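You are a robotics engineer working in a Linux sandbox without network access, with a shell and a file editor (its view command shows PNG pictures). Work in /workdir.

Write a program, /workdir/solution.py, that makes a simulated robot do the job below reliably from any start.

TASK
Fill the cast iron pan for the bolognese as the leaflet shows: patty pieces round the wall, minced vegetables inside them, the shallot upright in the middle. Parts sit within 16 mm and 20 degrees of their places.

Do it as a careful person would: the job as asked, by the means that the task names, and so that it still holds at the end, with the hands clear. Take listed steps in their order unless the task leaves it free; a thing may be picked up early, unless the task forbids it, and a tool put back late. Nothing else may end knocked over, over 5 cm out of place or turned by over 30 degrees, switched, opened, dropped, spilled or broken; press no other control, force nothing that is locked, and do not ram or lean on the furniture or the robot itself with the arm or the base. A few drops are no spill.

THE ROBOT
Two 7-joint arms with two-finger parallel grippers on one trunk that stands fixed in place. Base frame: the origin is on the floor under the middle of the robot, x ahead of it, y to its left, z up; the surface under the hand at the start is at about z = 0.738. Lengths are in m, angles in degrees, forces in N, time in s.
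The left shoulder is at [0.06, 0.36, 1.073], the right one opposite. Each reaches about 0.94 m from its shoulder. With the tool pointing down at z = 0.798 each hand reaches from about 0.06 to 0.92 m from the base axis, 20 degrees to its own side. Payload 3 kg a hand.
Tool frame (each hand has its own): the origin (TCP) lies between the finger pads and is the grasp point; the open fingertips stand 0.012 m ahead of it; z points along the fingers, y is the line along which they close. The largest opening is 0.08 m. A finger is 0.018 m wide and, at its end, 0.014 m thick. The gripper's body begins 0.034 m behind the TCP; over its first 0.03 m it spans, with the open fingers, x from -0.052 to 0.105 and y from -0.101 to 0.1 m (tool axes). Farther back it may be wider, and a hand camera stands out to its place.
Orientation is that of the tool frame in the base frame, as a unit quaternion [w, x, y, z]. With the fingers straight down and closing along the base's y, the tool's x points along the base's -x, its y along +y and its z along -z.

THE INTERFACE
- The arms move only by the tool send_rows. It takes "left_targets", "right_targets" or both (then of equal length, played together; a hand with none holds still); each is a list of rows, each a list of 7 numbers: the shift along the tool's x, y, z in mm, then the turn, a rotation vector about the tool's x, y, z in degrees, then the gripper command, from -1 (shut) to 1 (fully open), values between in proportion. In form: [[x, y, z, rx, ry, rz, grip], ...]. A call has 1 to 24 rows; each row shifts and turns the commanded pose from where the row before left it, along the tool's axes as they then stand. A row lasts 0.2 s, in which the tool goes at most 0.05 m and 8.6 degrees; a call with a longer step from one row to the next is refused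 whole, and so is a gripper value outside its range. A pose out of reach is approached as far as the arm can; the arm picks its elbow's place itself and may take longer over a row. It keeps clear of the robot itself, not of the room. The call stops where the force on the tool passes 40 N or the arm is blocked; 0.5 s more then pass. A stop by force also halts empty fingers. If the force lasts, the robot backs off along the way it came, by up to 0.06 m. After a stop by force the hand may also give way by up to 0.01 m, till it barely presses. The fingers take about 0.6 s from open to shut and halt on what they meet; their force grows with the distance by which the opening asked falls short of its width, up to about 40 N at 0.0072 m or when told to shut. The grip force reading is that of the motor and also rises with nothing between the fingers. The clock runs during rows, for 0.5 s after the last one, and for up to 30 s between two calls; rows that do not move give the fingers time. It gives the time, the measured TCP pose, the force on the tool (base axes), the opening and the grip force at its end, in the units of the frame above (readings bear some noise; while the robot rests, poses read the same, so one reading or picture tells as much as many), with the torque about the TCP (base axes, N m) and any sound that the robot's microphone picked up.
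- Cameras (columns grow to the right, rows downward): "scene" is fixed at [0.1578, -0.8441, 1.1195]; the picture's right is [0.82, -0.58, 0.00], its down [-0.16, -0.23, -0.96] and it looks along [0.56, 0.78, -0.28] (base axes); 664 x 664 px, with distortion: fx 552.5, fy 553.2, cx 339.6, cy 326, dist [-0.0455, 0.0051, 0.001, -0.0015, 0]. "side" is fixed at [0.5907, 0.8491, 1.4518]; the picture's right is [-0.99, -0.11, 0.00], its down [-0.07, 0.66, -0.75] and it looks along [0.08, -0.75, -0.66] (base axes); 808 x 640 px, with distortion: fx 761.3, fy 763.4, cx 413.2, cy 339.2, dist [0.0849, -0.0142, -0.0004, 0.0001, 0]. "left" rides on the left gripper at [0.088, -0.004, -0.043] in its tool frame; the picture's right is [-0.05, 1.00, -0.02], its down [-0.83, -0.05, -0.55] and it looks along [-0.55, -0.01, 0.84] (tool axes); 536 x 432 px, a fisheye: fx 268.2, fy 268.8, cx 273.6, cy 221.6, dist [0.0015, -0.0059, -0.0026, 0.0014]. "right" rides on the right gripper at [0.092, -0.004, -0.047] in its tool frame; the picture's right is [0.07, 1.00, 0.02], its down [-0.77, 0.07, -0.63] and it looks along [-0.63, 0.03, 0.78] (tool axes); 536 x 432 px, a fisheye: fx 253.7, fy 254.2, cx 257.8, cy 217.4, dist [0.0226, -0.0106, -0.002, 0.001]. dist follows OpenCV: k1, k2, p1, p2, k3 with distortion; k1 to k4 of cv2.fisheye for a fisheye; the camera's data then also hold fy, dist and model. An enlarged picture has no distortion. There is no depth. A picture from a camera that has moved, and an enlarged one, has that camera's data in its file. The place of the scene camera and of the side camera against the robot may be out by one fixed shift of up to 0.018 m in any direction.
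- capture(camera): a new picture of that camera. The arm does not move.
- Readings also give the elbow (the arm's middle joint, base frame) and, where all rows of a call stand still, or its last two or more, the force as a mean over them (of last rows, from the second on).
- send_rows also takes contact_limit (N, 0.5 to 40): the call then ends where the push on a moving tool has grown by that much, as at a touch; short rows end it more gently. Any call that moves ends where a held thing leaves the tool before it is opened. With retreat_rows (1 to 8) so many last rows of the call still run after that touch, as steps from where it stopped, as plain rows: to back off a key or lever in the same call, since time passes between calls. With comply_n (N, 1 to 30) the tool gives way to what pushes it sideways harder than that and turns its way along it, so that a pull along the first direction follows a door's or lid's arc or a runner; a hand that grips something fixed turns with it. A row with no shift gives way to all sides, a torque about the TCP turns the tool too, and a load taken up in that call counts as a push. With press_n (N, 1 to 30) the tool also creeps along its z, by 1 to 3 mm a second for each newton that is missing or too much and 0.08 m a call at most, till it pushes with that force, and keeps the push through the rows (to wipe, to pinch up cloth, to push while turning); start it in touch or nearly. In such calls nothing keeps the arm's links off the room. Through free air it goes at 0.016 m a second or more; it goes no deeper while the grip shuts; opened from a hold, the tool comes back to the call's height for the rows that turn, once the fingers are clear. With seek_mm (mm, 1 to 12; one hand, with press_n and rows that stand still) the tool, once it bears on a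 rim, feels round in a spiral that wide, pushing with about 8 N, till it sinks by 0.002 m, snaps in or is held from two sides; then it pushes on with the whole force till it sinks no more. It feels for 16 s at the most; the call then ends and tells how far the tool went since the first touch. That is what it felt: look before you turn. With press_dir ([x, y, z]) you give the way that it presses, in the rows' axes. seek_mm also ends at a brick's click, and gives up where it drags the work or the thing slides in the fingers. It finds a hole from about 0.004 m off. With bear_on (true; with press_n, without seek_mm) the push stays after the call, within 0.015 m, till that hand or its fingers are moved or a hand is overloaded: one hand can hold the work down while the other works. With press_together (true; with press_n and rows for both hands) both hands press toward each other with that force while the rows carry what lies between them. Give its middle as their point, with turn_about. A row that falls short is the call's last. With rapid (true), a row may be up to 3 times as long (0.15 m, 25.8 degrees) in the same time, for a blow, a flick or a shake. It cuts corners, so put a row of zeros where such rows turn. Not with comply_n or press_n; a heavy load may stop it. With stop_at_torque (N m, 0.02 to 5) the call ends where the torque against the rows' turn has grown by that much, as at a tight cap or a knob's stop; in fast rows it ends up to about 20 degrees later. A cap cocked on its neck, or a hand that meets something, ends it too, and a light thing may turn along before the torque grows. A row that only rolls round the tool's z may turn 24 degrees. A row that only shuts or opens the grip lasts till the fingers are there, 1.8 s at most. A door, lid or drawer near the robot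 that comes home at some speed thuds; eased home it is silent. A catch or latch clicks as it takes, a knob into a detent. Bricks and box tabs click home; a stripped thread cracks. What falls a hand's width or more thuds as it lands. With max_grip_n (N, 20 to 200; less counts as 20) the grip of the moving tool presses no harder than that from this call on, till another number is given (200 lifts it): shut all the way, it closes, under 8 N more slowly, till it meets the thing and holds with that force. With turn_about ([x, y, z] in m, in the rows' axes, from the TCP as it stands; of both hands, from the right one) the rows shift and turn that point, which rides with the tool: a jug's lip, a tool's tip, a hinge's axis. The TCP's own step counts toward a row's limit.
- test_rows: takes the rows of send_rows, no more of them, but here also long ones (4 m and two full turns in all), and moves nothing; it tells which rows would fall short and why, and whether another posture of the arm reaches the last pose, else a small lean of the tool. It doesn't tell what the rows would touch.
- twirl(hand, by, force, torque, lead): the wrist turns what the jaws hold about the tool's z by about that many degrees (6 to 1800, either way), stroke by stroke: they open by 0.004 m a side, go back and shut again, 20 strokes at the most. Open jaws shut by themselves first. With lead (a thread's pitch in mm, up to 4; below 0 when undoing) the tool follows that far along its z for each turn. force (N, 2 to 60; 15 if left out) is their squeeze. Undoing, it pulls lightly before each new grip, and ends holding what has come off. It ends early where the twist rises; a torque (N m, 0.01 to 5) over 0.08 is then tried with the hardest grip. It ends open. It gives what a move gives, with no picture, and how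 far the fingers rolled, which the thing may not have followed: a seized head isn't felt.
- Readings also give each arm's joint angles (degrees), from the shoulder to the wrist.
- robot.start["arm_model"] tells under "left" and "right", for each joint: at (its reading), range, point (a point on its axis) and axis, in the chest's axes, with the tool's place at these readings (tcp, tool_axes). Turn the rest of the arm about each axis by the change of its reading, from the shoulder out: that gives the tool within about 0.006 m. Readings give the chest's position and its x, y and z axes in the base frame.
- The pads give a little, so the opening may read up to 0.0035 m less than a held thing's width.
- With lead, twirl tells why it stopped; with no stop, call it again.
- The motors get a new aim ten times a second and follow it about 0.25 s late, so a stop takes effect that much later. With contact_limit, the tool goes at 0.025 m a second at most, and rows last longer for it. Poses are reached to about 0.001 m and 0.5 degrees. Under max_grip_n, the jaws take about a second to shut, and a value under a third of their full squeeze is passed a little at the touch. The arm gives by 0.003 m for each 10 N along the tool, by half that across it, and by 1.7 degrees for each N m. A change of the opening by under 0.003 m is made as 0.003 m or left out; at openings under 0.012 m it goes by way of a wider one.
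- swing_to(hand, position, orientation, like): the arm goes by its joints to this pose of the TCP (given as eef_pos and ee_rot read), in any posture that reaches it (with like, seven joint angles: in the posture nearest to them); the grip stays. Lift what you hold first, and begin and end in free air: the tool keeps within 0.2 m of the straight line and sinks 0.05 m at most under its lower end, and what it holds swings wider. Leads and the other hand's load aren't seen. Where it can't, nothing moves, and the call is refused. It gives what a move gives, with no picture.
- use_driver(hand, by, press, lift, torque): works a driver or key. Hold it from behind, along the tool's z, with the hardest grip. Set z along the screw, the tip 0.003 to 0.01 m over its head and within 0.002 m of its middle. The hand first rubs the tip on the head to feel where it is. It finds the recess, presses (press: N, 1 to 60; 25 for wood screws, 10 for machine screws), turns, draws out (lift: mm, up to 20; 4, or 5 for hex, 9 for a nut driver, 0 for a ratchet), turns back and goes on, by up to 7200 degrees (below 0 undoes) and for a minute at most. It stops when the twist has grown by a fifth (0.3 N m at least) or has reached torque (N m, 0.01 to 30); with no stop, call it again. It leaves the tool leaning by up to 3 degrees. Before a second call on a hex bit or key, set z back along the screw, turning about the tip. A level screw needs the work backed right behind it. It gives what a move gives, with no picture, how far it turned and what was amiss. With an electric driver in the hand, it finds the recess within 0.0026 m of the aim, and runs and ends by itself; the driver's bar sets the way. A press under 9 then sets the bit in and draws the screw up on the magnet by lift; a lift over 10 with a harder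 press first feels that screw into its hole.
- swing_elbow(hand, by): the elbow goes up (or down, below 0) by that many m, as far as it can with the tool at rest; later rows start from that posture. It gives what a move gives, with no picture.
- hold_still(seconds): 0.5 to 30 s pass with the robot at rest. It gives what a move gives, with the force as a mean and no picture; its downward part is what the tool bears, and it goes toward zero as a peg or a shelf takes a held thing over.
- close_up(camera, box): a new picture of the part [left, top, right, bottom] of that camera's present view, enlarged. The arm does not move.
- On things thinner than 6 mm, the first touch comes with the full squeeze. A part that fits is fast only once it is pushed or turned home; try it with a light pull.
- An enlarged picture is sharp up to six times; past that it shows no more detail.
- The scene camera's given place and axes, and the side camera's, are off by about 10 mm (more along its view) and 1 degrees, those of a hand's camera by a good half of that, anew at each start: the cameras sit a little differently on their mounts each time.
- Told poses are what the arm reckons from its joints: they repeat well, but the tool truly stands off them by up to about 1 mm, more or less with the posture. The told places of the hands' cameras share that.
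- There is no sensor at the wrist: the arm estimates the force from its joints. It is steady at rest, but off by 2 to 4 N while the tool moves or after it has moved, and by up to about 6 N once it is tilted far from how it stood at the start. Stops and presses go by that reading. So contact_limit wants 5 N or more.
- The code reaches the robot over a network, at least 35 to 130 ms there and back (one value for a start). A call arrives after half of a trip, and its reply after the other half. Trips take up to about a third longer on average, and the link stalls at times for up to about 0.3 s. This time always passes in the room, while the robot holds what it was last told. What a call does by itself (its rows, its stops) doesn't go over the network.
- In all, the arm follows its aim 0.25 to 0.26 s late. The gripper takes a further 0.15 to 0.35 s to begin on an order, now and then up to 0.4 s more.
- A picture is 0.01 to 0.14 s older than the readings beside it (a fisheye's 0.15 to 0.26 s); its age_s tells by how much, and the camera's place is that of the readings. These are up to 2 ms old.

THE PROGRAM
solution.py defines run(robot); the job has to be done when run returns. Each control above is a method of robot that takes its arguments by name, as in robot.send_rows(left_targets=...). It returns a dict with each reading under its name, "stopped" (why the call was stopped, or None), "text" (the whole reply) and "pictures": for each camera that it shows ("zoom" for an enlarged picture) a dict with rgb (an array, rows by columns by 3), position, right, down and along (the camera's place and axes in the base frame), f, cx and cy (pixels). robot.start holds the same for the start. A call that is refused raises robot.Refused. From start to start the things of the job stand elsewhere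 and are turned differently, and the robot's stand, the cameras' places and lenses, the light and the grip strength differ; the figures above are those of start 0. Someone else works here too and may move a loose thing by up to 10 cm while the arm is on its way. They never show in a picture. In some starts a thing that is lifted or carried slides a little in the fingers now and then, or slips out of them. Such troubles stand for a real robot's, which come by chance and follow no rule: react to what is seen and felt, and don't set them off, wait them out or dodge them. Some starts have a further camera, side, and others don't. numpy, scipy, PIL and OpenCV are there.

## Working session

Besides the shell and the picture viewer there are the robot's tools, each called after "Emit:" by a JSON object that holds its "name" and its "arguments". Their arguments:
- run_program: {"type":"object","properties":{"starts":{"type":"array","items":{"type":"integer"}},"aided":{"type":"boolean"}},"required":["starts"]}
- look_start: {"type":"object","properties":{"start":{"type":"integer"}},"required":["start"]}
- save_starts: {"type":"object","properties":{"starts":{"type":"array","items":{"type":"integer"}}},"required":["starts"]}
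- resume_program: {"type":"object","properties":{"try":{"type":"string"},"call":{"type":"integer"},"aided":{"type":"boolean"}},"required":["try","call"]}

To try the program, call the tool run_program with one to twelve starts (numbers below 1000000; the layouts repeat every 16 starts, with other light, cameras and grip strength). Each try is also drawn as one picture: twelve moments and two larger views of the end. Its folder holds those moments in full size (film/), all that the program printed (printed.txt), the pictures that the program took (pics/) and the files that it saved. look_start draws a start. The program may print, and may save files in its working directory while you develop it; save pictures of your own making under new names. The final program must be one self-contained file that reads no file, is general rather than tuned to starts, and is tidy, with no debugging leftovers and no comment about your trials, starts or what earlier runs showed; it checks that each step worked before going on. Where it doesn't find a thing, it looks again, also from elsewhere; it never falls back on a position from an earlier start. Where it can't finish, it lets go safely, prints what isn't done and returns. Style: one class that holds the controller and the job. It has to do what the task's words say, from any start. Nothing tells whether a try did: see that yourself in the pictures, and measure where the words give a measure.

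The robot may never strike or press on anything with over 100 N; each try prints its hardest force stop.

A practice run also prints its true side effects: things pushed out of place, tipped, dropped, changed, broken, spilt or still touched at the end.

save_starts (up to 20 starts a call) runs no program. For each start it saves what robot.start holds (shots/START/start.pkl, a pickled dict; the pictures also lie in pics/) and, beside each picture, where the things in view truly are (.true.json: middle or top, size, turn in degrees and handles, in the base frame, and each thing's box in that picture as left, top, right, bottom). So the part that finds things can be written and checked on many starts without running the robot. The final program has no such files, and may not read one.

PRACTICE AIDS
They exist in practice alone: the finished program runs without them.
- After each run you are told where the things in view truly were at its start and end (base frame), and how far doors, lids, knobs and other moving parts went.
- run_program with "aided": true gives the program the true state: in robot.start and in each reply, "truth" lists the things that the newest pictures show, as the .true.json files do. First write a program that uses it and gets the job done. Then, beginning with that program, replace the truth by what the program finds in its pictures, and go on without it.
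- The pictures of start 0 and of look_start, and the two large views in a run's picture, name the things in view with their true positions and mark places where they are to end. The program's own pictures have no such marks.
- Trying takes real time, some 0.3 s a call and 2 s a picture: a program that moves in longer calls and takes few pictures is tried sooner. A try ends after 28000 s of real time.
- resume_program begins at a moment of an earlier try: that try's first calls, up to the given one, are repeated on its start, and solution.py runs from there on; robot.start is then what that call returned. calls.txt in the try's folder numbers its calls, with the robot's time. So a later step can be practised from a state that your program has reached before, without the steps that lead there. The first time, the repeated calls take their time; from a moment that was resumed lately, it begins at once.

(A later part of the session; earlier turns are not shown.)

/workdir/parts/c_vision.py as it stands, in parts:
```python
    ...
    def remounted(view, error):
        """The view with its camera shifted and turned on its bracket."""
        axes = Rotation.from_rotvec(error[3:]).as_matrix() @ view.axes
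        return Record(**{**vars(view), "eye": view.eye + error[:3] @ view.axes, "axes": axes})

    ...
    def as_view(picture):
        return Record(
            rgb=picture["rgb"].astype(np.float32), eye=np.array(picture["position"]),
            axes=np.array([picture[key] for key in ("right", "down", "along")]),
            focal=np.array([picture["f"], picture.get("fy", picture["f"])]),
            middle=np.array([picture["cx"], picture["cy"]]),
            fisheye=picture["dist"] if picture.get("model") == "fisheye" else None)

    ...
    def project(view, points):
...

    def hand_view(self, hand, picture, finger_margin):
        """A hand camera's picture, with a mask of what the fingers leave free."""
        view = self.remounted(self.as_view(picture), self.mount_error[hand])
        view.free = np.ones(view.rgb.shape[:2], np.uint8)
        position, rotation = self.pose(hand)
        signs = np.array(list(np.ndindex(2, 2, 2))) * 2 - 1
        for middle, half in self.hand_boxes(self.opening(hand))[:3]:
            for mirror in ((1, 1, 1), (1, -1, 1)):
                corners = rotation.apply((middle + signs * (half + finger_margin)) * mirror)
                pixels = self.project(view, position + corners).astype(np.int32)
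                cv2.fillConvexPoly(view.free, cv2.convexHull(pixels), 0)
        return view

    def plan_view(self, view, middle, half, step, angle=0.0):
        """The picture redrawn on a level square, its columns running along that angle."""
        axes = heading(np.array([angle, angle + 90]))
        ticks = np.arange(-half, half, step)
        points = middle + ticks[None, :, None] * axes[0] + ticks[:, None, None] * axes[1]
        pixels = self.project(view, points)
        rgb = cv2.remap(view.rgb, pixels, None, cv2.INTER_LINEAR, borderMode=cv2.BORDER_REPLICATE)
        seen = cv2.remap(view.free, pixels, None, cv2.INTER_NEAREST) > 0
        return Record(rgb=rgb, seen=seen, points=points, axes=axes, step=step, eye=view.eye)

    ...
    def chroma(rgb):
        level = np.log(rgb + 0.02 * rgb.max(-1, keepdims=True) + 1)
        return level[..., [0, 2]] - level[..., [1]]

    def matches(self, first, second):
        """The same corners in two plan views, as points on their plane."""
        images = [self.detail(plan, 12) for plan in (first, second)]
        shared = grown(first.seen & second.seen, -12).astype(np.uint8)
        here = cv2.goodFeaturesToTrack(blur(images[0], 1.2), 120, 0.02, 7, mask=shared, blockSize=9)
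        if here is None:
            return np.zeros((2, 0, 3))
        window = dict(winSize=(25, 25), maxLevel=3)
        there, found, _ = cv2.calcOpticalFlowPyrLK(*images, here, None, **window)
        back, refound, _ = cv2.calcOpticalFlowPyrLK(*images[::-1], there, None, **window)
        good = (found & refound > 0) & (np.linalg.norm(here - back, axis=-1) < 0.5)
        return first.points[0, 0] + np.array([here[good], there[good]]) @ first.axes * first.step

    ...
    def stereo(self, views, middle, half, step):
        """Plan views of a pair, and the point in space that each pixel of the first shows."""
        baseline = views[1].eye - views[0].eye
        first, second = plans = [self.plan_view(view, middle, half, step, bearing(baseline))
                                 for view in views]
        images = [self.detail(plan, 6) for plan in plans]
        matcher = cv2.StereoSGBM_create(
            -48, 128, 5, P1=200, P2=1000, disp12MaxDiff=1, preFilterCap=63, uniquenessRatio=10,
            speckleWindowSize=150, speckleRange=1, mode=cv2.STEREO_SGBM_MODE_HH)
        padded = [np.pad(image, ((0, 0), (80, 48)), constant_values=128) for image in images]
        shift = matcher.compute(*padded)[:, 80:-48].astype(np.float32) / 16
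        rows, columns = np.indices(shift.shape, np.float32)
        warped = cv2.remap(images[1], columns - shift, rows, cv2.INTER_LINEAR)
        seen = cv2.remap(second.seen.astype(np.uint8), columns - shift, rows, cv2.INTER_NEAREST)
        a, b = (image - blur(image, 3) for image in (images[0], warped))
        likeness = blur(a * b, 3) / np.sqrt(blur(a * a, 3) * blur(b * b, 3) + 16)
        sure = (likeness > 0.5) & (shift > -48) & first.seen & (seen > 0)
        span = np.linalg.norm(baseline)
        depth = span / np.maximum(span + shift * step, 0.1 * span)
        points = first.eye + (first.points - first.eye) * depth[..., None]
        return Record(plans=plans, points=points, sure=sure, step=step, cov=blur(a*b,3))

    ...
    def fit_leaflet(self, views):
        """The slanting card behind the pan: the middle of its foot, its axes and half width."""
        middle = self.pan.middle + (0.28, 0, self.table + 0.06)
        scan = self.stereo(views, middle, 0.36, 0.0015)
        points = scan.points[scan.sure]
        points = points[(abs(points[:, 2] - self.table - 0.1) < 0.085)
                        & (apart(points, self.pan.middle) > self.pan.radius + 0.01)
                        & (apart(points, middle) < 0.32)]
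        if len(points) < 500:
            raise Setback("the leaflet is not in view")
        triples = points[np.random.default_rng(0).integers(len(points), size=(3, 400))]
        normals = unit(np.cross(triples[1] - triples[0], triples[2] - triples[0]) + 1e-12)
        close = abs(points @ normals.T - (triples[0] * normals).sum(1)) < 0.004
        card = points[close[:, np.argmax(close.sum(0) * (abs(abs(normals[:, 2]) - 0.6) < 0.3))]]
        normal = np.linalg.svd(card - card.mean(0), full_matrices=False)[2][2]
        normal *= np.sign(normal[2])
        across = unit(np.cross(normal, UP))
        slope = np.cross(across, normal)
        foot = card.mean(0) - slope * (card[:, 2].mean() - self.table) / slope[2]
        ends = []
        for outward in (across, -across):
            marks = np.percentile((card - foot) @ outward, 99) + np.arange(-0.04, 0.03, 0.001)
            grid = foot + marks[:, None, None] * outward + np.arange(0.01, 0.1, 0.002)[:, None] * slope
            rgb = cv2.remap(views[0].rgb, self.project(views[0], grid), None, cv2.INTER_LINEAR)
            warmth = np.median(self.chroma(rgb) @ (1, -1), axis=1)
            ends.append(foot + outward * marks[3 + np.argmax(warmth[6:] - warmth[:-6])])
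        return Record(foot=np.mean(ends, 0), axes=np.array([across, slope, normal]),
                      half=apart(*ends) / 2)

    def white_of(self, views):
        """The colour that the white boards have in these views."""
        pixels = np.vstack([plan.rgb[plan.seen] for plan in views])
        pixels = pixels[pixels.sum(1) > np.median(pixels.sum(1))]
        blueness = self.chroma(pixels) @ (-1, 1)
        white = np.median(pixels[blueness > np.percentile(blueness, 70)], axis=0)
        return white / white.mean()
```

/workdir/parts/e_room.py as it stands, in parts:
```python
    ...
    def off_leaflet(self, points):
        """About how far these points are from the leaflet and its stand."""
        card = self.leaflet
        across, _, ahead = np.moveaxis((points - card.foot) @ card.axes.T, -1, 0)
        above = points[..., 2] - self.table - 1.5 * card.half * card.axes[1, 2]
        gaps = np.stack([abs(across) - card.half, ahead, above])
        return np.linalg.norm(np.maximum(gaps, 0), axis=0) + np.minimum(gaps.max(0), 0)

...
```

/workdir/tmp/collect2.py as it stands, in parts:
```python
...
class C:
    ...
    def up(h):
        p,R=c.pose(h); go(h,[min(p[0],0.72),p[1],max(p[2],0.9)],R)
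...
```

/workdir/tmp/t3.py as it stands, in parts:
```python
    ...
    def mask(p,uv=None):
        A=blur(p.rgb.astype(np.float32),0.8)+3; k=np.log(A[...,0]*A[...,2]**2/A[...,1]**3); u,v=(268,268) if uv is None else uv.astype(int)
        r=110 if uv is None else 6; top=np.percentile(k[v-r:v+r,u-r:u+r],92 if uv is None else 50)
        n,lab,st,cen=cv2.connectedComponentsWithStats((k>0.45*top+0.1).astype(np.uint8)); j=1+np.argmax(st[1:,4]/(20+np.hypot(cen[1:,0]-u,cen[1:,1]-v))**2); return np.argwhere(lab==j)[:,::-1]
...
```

View /workdir/tmp/m.png

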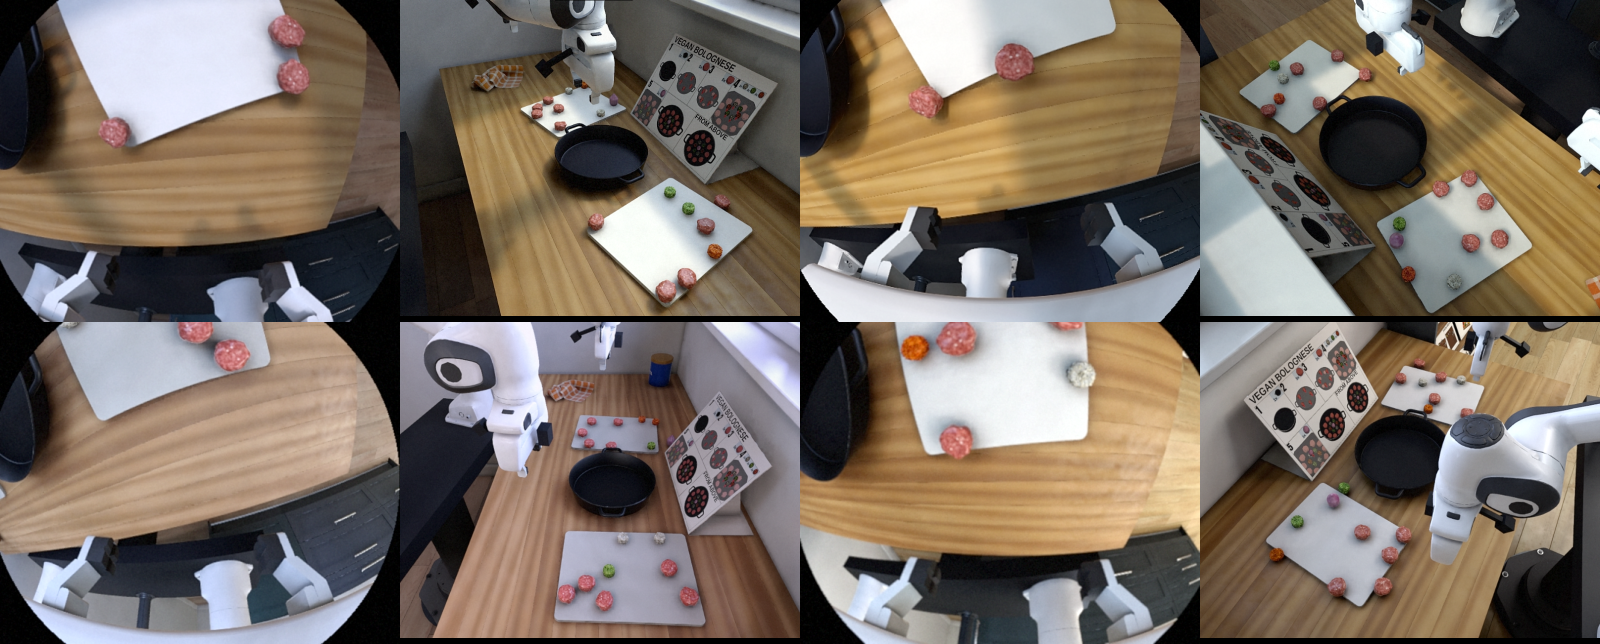

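```bash
cd /workdir; cat > parts/a_head.py <<'E'
"""Fill the cast iron pan as the leaflet shows.

The hand cameras find the pan, the leaflet and the food in stereo pairs. Each piece is taken
with a light pinch, set down on its place and looked at again. Lengths are in m and angles in
degrees, unless a name says otherwise.
"""
from collections import Counter
from types import SimpleNamespace

import cv2
import numpy as np
from scipy.ndimage import gaussian_filter
from scipy.optimize import least_squares, linear_sum_assignment
from scipy.spatial import ConvexHull
from scipy.spatial.transform import Rotation

UP = np.array([0.0, 0.0, 1.0])
FLAT = np.array([1.0, 1.0, 0.0])
SIDE = {"right": -1, "left": 1}
SHOULDER = {hand: np.array([0.06, 0.36 * side, 1.073]) for hand, side in SIDE.items()}

# Boxes in the tool frame as (low corner, high corner); a finger's y counts from its pad.
FINGER = np.array([[(-0.009, 0, -0.007), (0.009, 0.014, 0.0125)],
                   [(-0.0105, 0, -0.016), (0.0105, 0.021, -0.011)],
                   [(-0.0105, 0, -0.037), (0.0105, 0.026, -0.02)]])
PALM = np.array([[(-0.019, -0.101, -0.06), (0.019, 0.101, -0.0365)],
                 [(-0.027, -0.101, -0.11), (0.027, 0.101, -0.08)],
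                 [(-0.052, -0.025, -0.082), (-0.026, 0.025, -0.046)],
                 [(0.03, -0.016, -0.085), (0.11, 0.016, -0.043)],
                 [(-0.05, -0.05, -0.28), (0.05, 0.05, -0.12)]])

# The leaflet's steps: kind, distance from the middle in pan radii, angle from a handle.
STEPS = (
    [("patty", 0.705, angle) for angle in range(0, 360, 72)],
    [("patty", 0.705, angle) for angle in range(36, 360, 72)],
    [(kind, 0.315, 60 * i) for i, kind in enumerate(("carrot", "celery", "onion") * 2)],
    [("shallot", 0.0, 0)],
)

# Outlines of the food about its upright axis: (radius, height) in pan radii.
DRUM = np.array([(0, -1), (0.85, -1), (1, -0.6), (1, 0.6), (0.85, 1), (0, 1)])
BULB = np.array([(0, -1), (0.5, -1), (0.85, -0.66), (0.97, -0.3), (1, 0.1), (0.9, 0.3),
                 (0.15, 1), (0, 1)])
OUTLINES = {"patty": DRUM * (0.143, 0.082), "shallot": BULB * (0.12, 0.177),
            **dict.fromkeys(("carrot", "celery", "onion"), DRUM * (0.107, 0.075))}

# Hue range and saturation range of the food in log chromaticity, against the white boards.
COLOURS = {"patty": ((-35, 14), (0.18, 1.3)), "shallot": ((0, 55), (0.3, 2.0)),
           "carrot": ((-75, -22), (0.9, 4.0)), "celery": ((-130, -88), (0.5, 4.0)),
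           "onion": ((-180, 180), (0.0, 0.26))}

# Ways to hold a piece: the hand's lean, the TCP's height over its middle, how far back along
# the fingers the TCP stays to gain reach, and how much worse than the best this is.
GRASPS = np.array([(lean, rise, short, cost + (lean / 25) ** 2)
                   for lean in range(-36, 73, 6)
                   for rise, short, cost in ((0.006, 0, 0), (0.0095, 0, 0.8), (0.0125, 0, 3),
                                             (0.006, 0.012, 3), (0.0095, 0.012, 5))
                   if not short or 20 < abs(lean) < 45])

RIM_HEIGHT = 0.414      # in pan radii
RIM_BEVEL = 0.0017
PAN_BOTTOM = 0.005
BOARD_TOP = 0.010
CRUISE = 0.11           # least height of a travelling TCP over the table
JAW_STEP = 0.003        # the jaws' smallest move
NEAR, FAR = 0.16, 0.28  # camera distances for one piece and for many


class Record(SimpleNamespace):
    """Named values; a record equals only itself."""
    __eq__, __hash__ = object.__eq__, object.__hash__


class Setback(Exception):
    """A step did not work out."""


def unit(v):
    return v / np.linalg.norm(v, axis=-1, keepdims=True)


def heading(angle):
    """Level unit vectors at these angles from the base's x."""
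    angle = np.radians(angle)
    return np.stack([np.cos(angle), np.sin(angle), np.zeros_like(angle)], -1)


def bearing(v):
    return np.degrees(np.arctan2(v[..., 1], v[..., 0]))


def wrapped(angle):
    return (angle + 180) % 360 - 180


def apart(a, b):
    """Distance as seen from above."""
    return np.sqrt((a[..., 0] - b[..., 0]) ** 2 + (a[..., 1] - b[..., 1]) ** 2)


def dot(a, b):
    return (a * b).sum(-1)


def tilt(axis):
    return np.degrees(np.arccos(np.clip(axis[..., 2], -1, 1)))


def tilting(axis):
    """Rotation vector that takes the vertical to this axis."""
    return heading(bearing(axis) + 90) * np.radians(tilt(axis))[..., None]


def yawing(angle):
    return Rotation.from_rotvec(np.multiply.outer(angle, UP), degrees=True)


def attitude(yaw, lean):
    """Fingers down, leant about the closing line (camera up), then turned about the vertical."""
    angles = np.stack(np.broadcast_arrays(yaw, 180 + lean), -1)
    return Rotation.from_euler("ZY", angles, degrees=True)


def outside(*gaps):
    """Distance from a block, given how far beyond each of its faces; below 0 inside."""
    gaps = np.stack(gaps)
    return np.sqrt((np.maximum(gaps, 0) ** 2).sum(0)) + np.minimum(gaps.max(0), 0)


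def penalty(value, easy, limit):
    """A cost that grows from the easy value to the limit and is endless past it."""
    share = np.maximum((value - easy) / (limit - easy), 0)
    return np.where(share > 1, np.inf, 8 * share ** 2)


def blur(image, sigma):
    return cv2.GaussianBlur(image.astype(np.float32), (0, 0), sigma)


def grown(mask, pixels):
    """The mask widened by so many pixels, or narrowed if they are below 0."""
    disc = cv2.getStructuringElement(cv2.MORPH_ELLIPSE, (2 * round(abs(pixels)) + 1,) * 2)
    return (cv2.dilate if pixels > 0 else cv2.erode)(mask.astype(np.uint8), disc) > 0


class PanFiller:
    """The controller of both arms and the job."""

    def __init__(self, robot):
        self.robot = robot
        self.state = robot.start
        self.grip = dict.fromkeys(SIDE, 1.0)
        self.parked = dict.fromkeys(SIDE, False)
        self.camera = {hand: self.camera_on_tool(hand) for hand in SIDE}
        self.mount_error = {hand: np.zeros(6) for hand in SIDE}
        self.white = {}
        self.table = 0.738
        self.pan = self.leaflet = self.board = None
        self.pieces = []
        self.fresh = []
        self.last_spot = None
        self.setbacks = 0
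        self.chance = np.random.default_rng(0)

E
cat > parts/b_motion.py <<'E'
    # ---------------------------------------------------------------- arms

    def pose(self, hand):
        w, *xyz = self.state[f"{hand}_ee_rot"]
        return np.array(self.state[f"{hand}_eef_pos"]), Rotation.from_quat([*xyz, w])

    def opening(self, hand):
        return self.state[f"{hand}_gripper_width"]

    @staticmethod
    def to_polar(hand, position, rotation):
        """Poses as radius, bearing and height from the shoulder, two tilts and the twist."""
        angle = bearing(position - SHOULDER[hand])
        local = yawing(-angle) * rotation
        swing = tilting(-local.apply(UP))
        twist = bearing((Rotation.from_rotvec(-swing) * local).apply([-1, 0, 0]))
        return np.stack([apart(position, SHOULDER[hand]), angle, position[..., 2], swing[..., 0],
                         swing[..., 1], wrapped(twist + 45 * SIDE[hand])], -1)

    @staticmethod
    def from_polar(hand, polar):
        radius, angle, height, *swing, twist = polar.T
        position = SHOULDER[hand] * FLAT + heading(angle) * radius[:, None] + UP * height[:, None]
        swing = Rotation.from_rotvec(np.stack([*swing, 0 * twist], -1))
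        return position, yawing(angle) * swing * attitude(twist - 45 * SIDE[hand], 0)

    def twist(self, hand):
        return self.to_polar(hand, *self.pose(hand))[5]

    @staticmethod
    def posture(hand, position, rotation):
        """Distance from shoulder to wrist, the wrist's bend and its roll, with the elbow up."""
        upper, fore = 0.3266, 0.3928
        x, y, z = np.moveaxis(rotation.as_matrix(), -1, 0)
        forearm = flange = position - 0.207 * z - SHOULDER[hand]
        for _ in range(3):
            offset = unit(forearm - dot(forearm, z)[..., None] * z)
            wrist = flange - 0.088 * offset
            span = np.linalg.norm(wrist, axis=-1)
            cosine = np.minimum((span ** 2 + fore ** 2 - upper ** 2) / (2 * span * fore), 1)
            slope = (np.arcsin(wrist[..., 2] / span) - np.arccos(cosine) - 0.2116)[..., None]
            forearm = np.cos(slope) * heading(bearing(wrist)) + np.sin(slope) * UP
        bend = np.arccos(dot(forearm, z)) * np.sign(dot(offset, wrist * FLAT))
        roll = np.degrees(np.arctan2(-dot(offset, y), -dot(offset, x)))
        return span, np.degrees(bend), wrapped(roll + 45 * SIDE[hand])

    def path(self, hand, corners, stride=0.045):
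        """Poses a row apart along these polar corners."""
        polar = [corners[:1]]
        for start, end in zip(corners, corners[1:]):
            position, rotation = self.from_polar(hand, np.linspace(start, end, 11))
            shift = np.linalg.norm(np.diff(position, axis=0), axis=1).max() / stride
            turn = np.degrees((rotation[:-1].inv() * rotation[1:]).magnitude().max()) / 8
            polar.append(np.linspace(start, end, int(10 * max(shift, turn) + 1.999))[1:])
        return self.from_polar(hand, np.vstack([*polar, corners[-1], corners[-1]]))

    def send(self, hand, steps, **options):
        """Play these steps with the present grip; tells why the arm stopped, if it did."""
        rows = [[*map(float, step), self.grip[hand]] for step in steps]
        for first in range(0, len(rows), 24):
            try:
                self.state = self.robot.send_rows(**{f"{hand}_targets": rows[first:first + 24]},
                                                  **options)
            except self.robot.Refused as refusal:
                raise Setback(f"a move was refused: {refusal}") from refusal
            if self.state["stopped"]:
                break
        return self.state["stopped"]

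    def follow(self, hand, position, rotation, **options):
        back = rotation[:-1].inv()
        return self.send(hand, np.c_[1000 * back.apply(np.diff(position, axis=0)),
                                     (back * rotation[1:]).as_rotvec(degrees=True)], **options)

    def move(self, hand, position, rotation, stride=0.045, **options):
        corners = [self.to_polar(hand, *pose) for pose in (self.pose(hand), (position, rotation))]
        return self.follow(hand, *self.path(hand, np.array(corners), stride), **options)

    def creep(self, hand, position, rotation, stride=0.004):
        """Move slowly and stop at a touch; tells how far short of the goal the hand is."""
        self.move(hand, position, rotation, stride, contact_limit=6)
        return self.shortfall(hand, position)

    def shortfall(self, hand, position):
        return np.linalg.norm(self.pose(hand)[0] - position)

    def route(self, hand, position, rotation):
        """A path up, over and down, drawn in as far as the leaflet and the wrist call for."""
        ends = np.array([self.to_polar(hand, *self.pose(hand)),
                         self.to_polar(hand, position, rotation)])
        lifted = ends.copy()
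        lifted[:, 2] = np.maximum(ends[:, 2], self.table + CRUISE)
        routes = []
        for radius in (1.0, 0.78, 0.72, 0.66, 0.6, 0.54):
            for kept_tilt in (1.0, 0.5, 0.0):
                inner = lifted * (1, 1, 1, kept_tilt, kept_tilt, 1)
                inner[:, 0] = np.minimum(inner[:, 0], radius)
                poses = self.path(hand, np.array([ends[0], lifted[0], *inner, lifted[1], ends[1]]))
                span, bend, roll = self.posture(hand, *poses)
                faults = [(span.max() - 0.705) / 0.005, (25 - bend.min()) / 4,
                          (abs(roll).max() - 160) / 4]
                if self.leaflet:
                    points = self.hand_points(*poses, self.opening(hand))
                    faults.append((0.025 - self.off_leaflet(points).min()) / 0.005)
                routes.append((np.maximum(faults, 0).sum() + len(span) / 30, poses))
        return min(routes, key=lambda route: route[0])[1]

    def travel(self, hand, position, rotation, tolerance=0.02):
        """Go to a pose in free air, with the other arm out of the way."""
        for other in SIDE:
            if other != hand:
                self.park(other)
        self.parked[hand] = False
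        stop = self.follow(hand, *self.route(hand, position, rotation))
        if not stop and self.shortfall(hand, position) > tolerance:
            stop = self.move(hand, position, rotation)
        if stop or self.shortfall(hand, position) > tolerance:
            raise Setback(f"the {hand} hand did not get there: {stop or 'out of reach'}")

    def park(self, hand):
        if not self.parked[hand]:
            rest = np.array([[0.42, 22 * SIDE[hand], 1.0, 0, 0, self.twist(hand)]])
            position, rotation = self.from_polar(hand, rest)
            if self.follow(hand, *self.route(hand, position[0], rotation[0])):
                raise Setback(f"the {hand} hand was stopped on its way back")
            self.parked[hand] = True

    def wait(self, seconds):
        self.state = self.robot.hold_still(seconds=seconds)

    def set_opening(self, hand, width):
        self.grip[hand] = float(min(width / 0.04 - 1, 1))
        self.send(hand, np.zeros((1, 6)))

    def squeeze(self, hand, readings):
        """Mean grip force over the present reading and further ones."""
        forces = [self.state[f"{hand}_finger_force"]]
        while len(forces) < readings:
            self.wait(0.5)
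            forces.append(self.state[f"{hand}_finger_force"])
        return np.mean(forces)

    def holding(self, hand):
        return self.squeeze(hand, 1) > 1.1 or self.squeeze(hand, 5) > 0.45

    def pinch(self, hand, width, force):
        """Close to about this width, then by single millimetres until this force is felt.

        An order for two thirds of a step is carried out as a whole one. The opening asked thus
        stays above the one reached, and the jaws do not bear down on the soft food.
        """
        aim = width
        while aim > width - 0.0065:
            for _ in range(round((self.opening(hand) - aim) / JAW_STEP)):
                self.set_opening(hand, self.opening(hand) - 0.00205)
                if self.squeeze(hand, 1) > 1.2:
                    break
            felt = self.squeeze(hand, 4)
            if felt > force:
                return True
            aim = min(aim, self.opening(hand) - (0.001 if felt > 0.35 else 0.002))
            self.set_opening(hand, aim + JAW_STEP + 0.004)
            self.set_opening(hand, aim + JAW_STEP)
        return False

E
python3 - <<'E'
s=open('parts/c_vision.py').read()
s=s.replace(", cov=blur(a*b,3)","")
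a=s.index("    def hand_view(self"); b=s.index("    def plan_view(")
s=s[:a]+'''    def camera_on_tool(self, hand):
        """A hand's camera with its place and axes in the tool frame."""
        camera = self.as_view(self.robot.start["pictures"][hand])
        position, rotation = self.pose(hand)
        camera.eye = rotation.inv().apply(camera.eye - position)
        camera.axes = rotation.inv().apply(camera.axes)
        return camera

    def hand_view(self, hand, picture, finger_margin):
        """A hand camera's picture, with a mask of what the fingers leave free."""
        view = self.remounted(self.as_view(picture), self.mount_error[hand])
        view.free = np.ones(view.rgb.shape[:2], np.uint8)
        position, rotation = self.pose(hand)
        for low, high in FINGER + (0, self.opening(hand) / 2, 0):
            box = np.where(list(np.ndindex(2, 2, 2)), low - finger_margin, high + finger_margin)
            for corners in (box, box * (1, -1, 1)):
                pixels = self.project(view, position + rotation.apply(corners)).astype(np.int32)
                cv2.fillConvexPoly(view.free, cv2.convexHull(pixels), 0)
        return view

    def capture(self, hand):
        margin = 0.004 if self.mount_error[hand].any() else 0.012
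        return self.hand_view(hand, self.robot.capture(camera=hand)["pictures"][hand], margin)

    def close_up(self, hand, spot, half_angle):
        position, rotation = self.pose(hand)
        camera = self.remounted(self.camera[hand], self.mount_error[hand])
        half = int(camera.focal[0] * np.radians(half_angle))
        middle = self.project(camera, rotation.inv().apply(spot - position)).astype(int)
        middle = np.clip(middle, half, np.array(camera.rgb.shape[1::-1]) - half)
        reply = self.robot.close_up(camera=hand, box=np.r_[middle - half, middle + half].tolist())
        return self.hand_view(hand, reply["pictures"]["zoom"], 0.002)

'''+s[b:]
s=s.replace("triples = points[np.random.default_rng(0).integers(","triples = points[self.chance.integers(")
s=s.replace("(triples[0] * normals).sum(1)","dot(triples[0], normals)")
s=s.replace('''            grid = foot + marks[:, None, None] * outward + np.arange(0.01, 0.1, 0.002)[:, None] * slope
''','''            grid = foot + marks[:, None, None] * outward + np.linspace(0.01, 0.1)[:, None] * slope
''')
a=s.index("\n    def white_of(")
s=s[:a]+"\n"
s=s.replace('''    def matches(self, first, second):''','''    def white_of(self, plans):
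        """The colour that a white board has in these plan views of it."""
        pixels = np.vstack([plan.rgb[plan.seen] for plan in plans])
        pixels = pixels[pixels.sum(1) >= np.median(pixels.sum(1))]
        blueness = self.chroma(pixels) @ (-1, 1)
        white = np.median(pixels[blueness >= np.percentile(blueness, 70)], axis=0)
        return white / white.mean()

    def matches(self, first, second):''')
open('parts/c_vision.py','w').write(s)
E
grep -n "margin" tmp/t[1-6].py | head; grep -n "views('cal'" tmp/t[1-6].py | head -3
```

```text
(no output)
```

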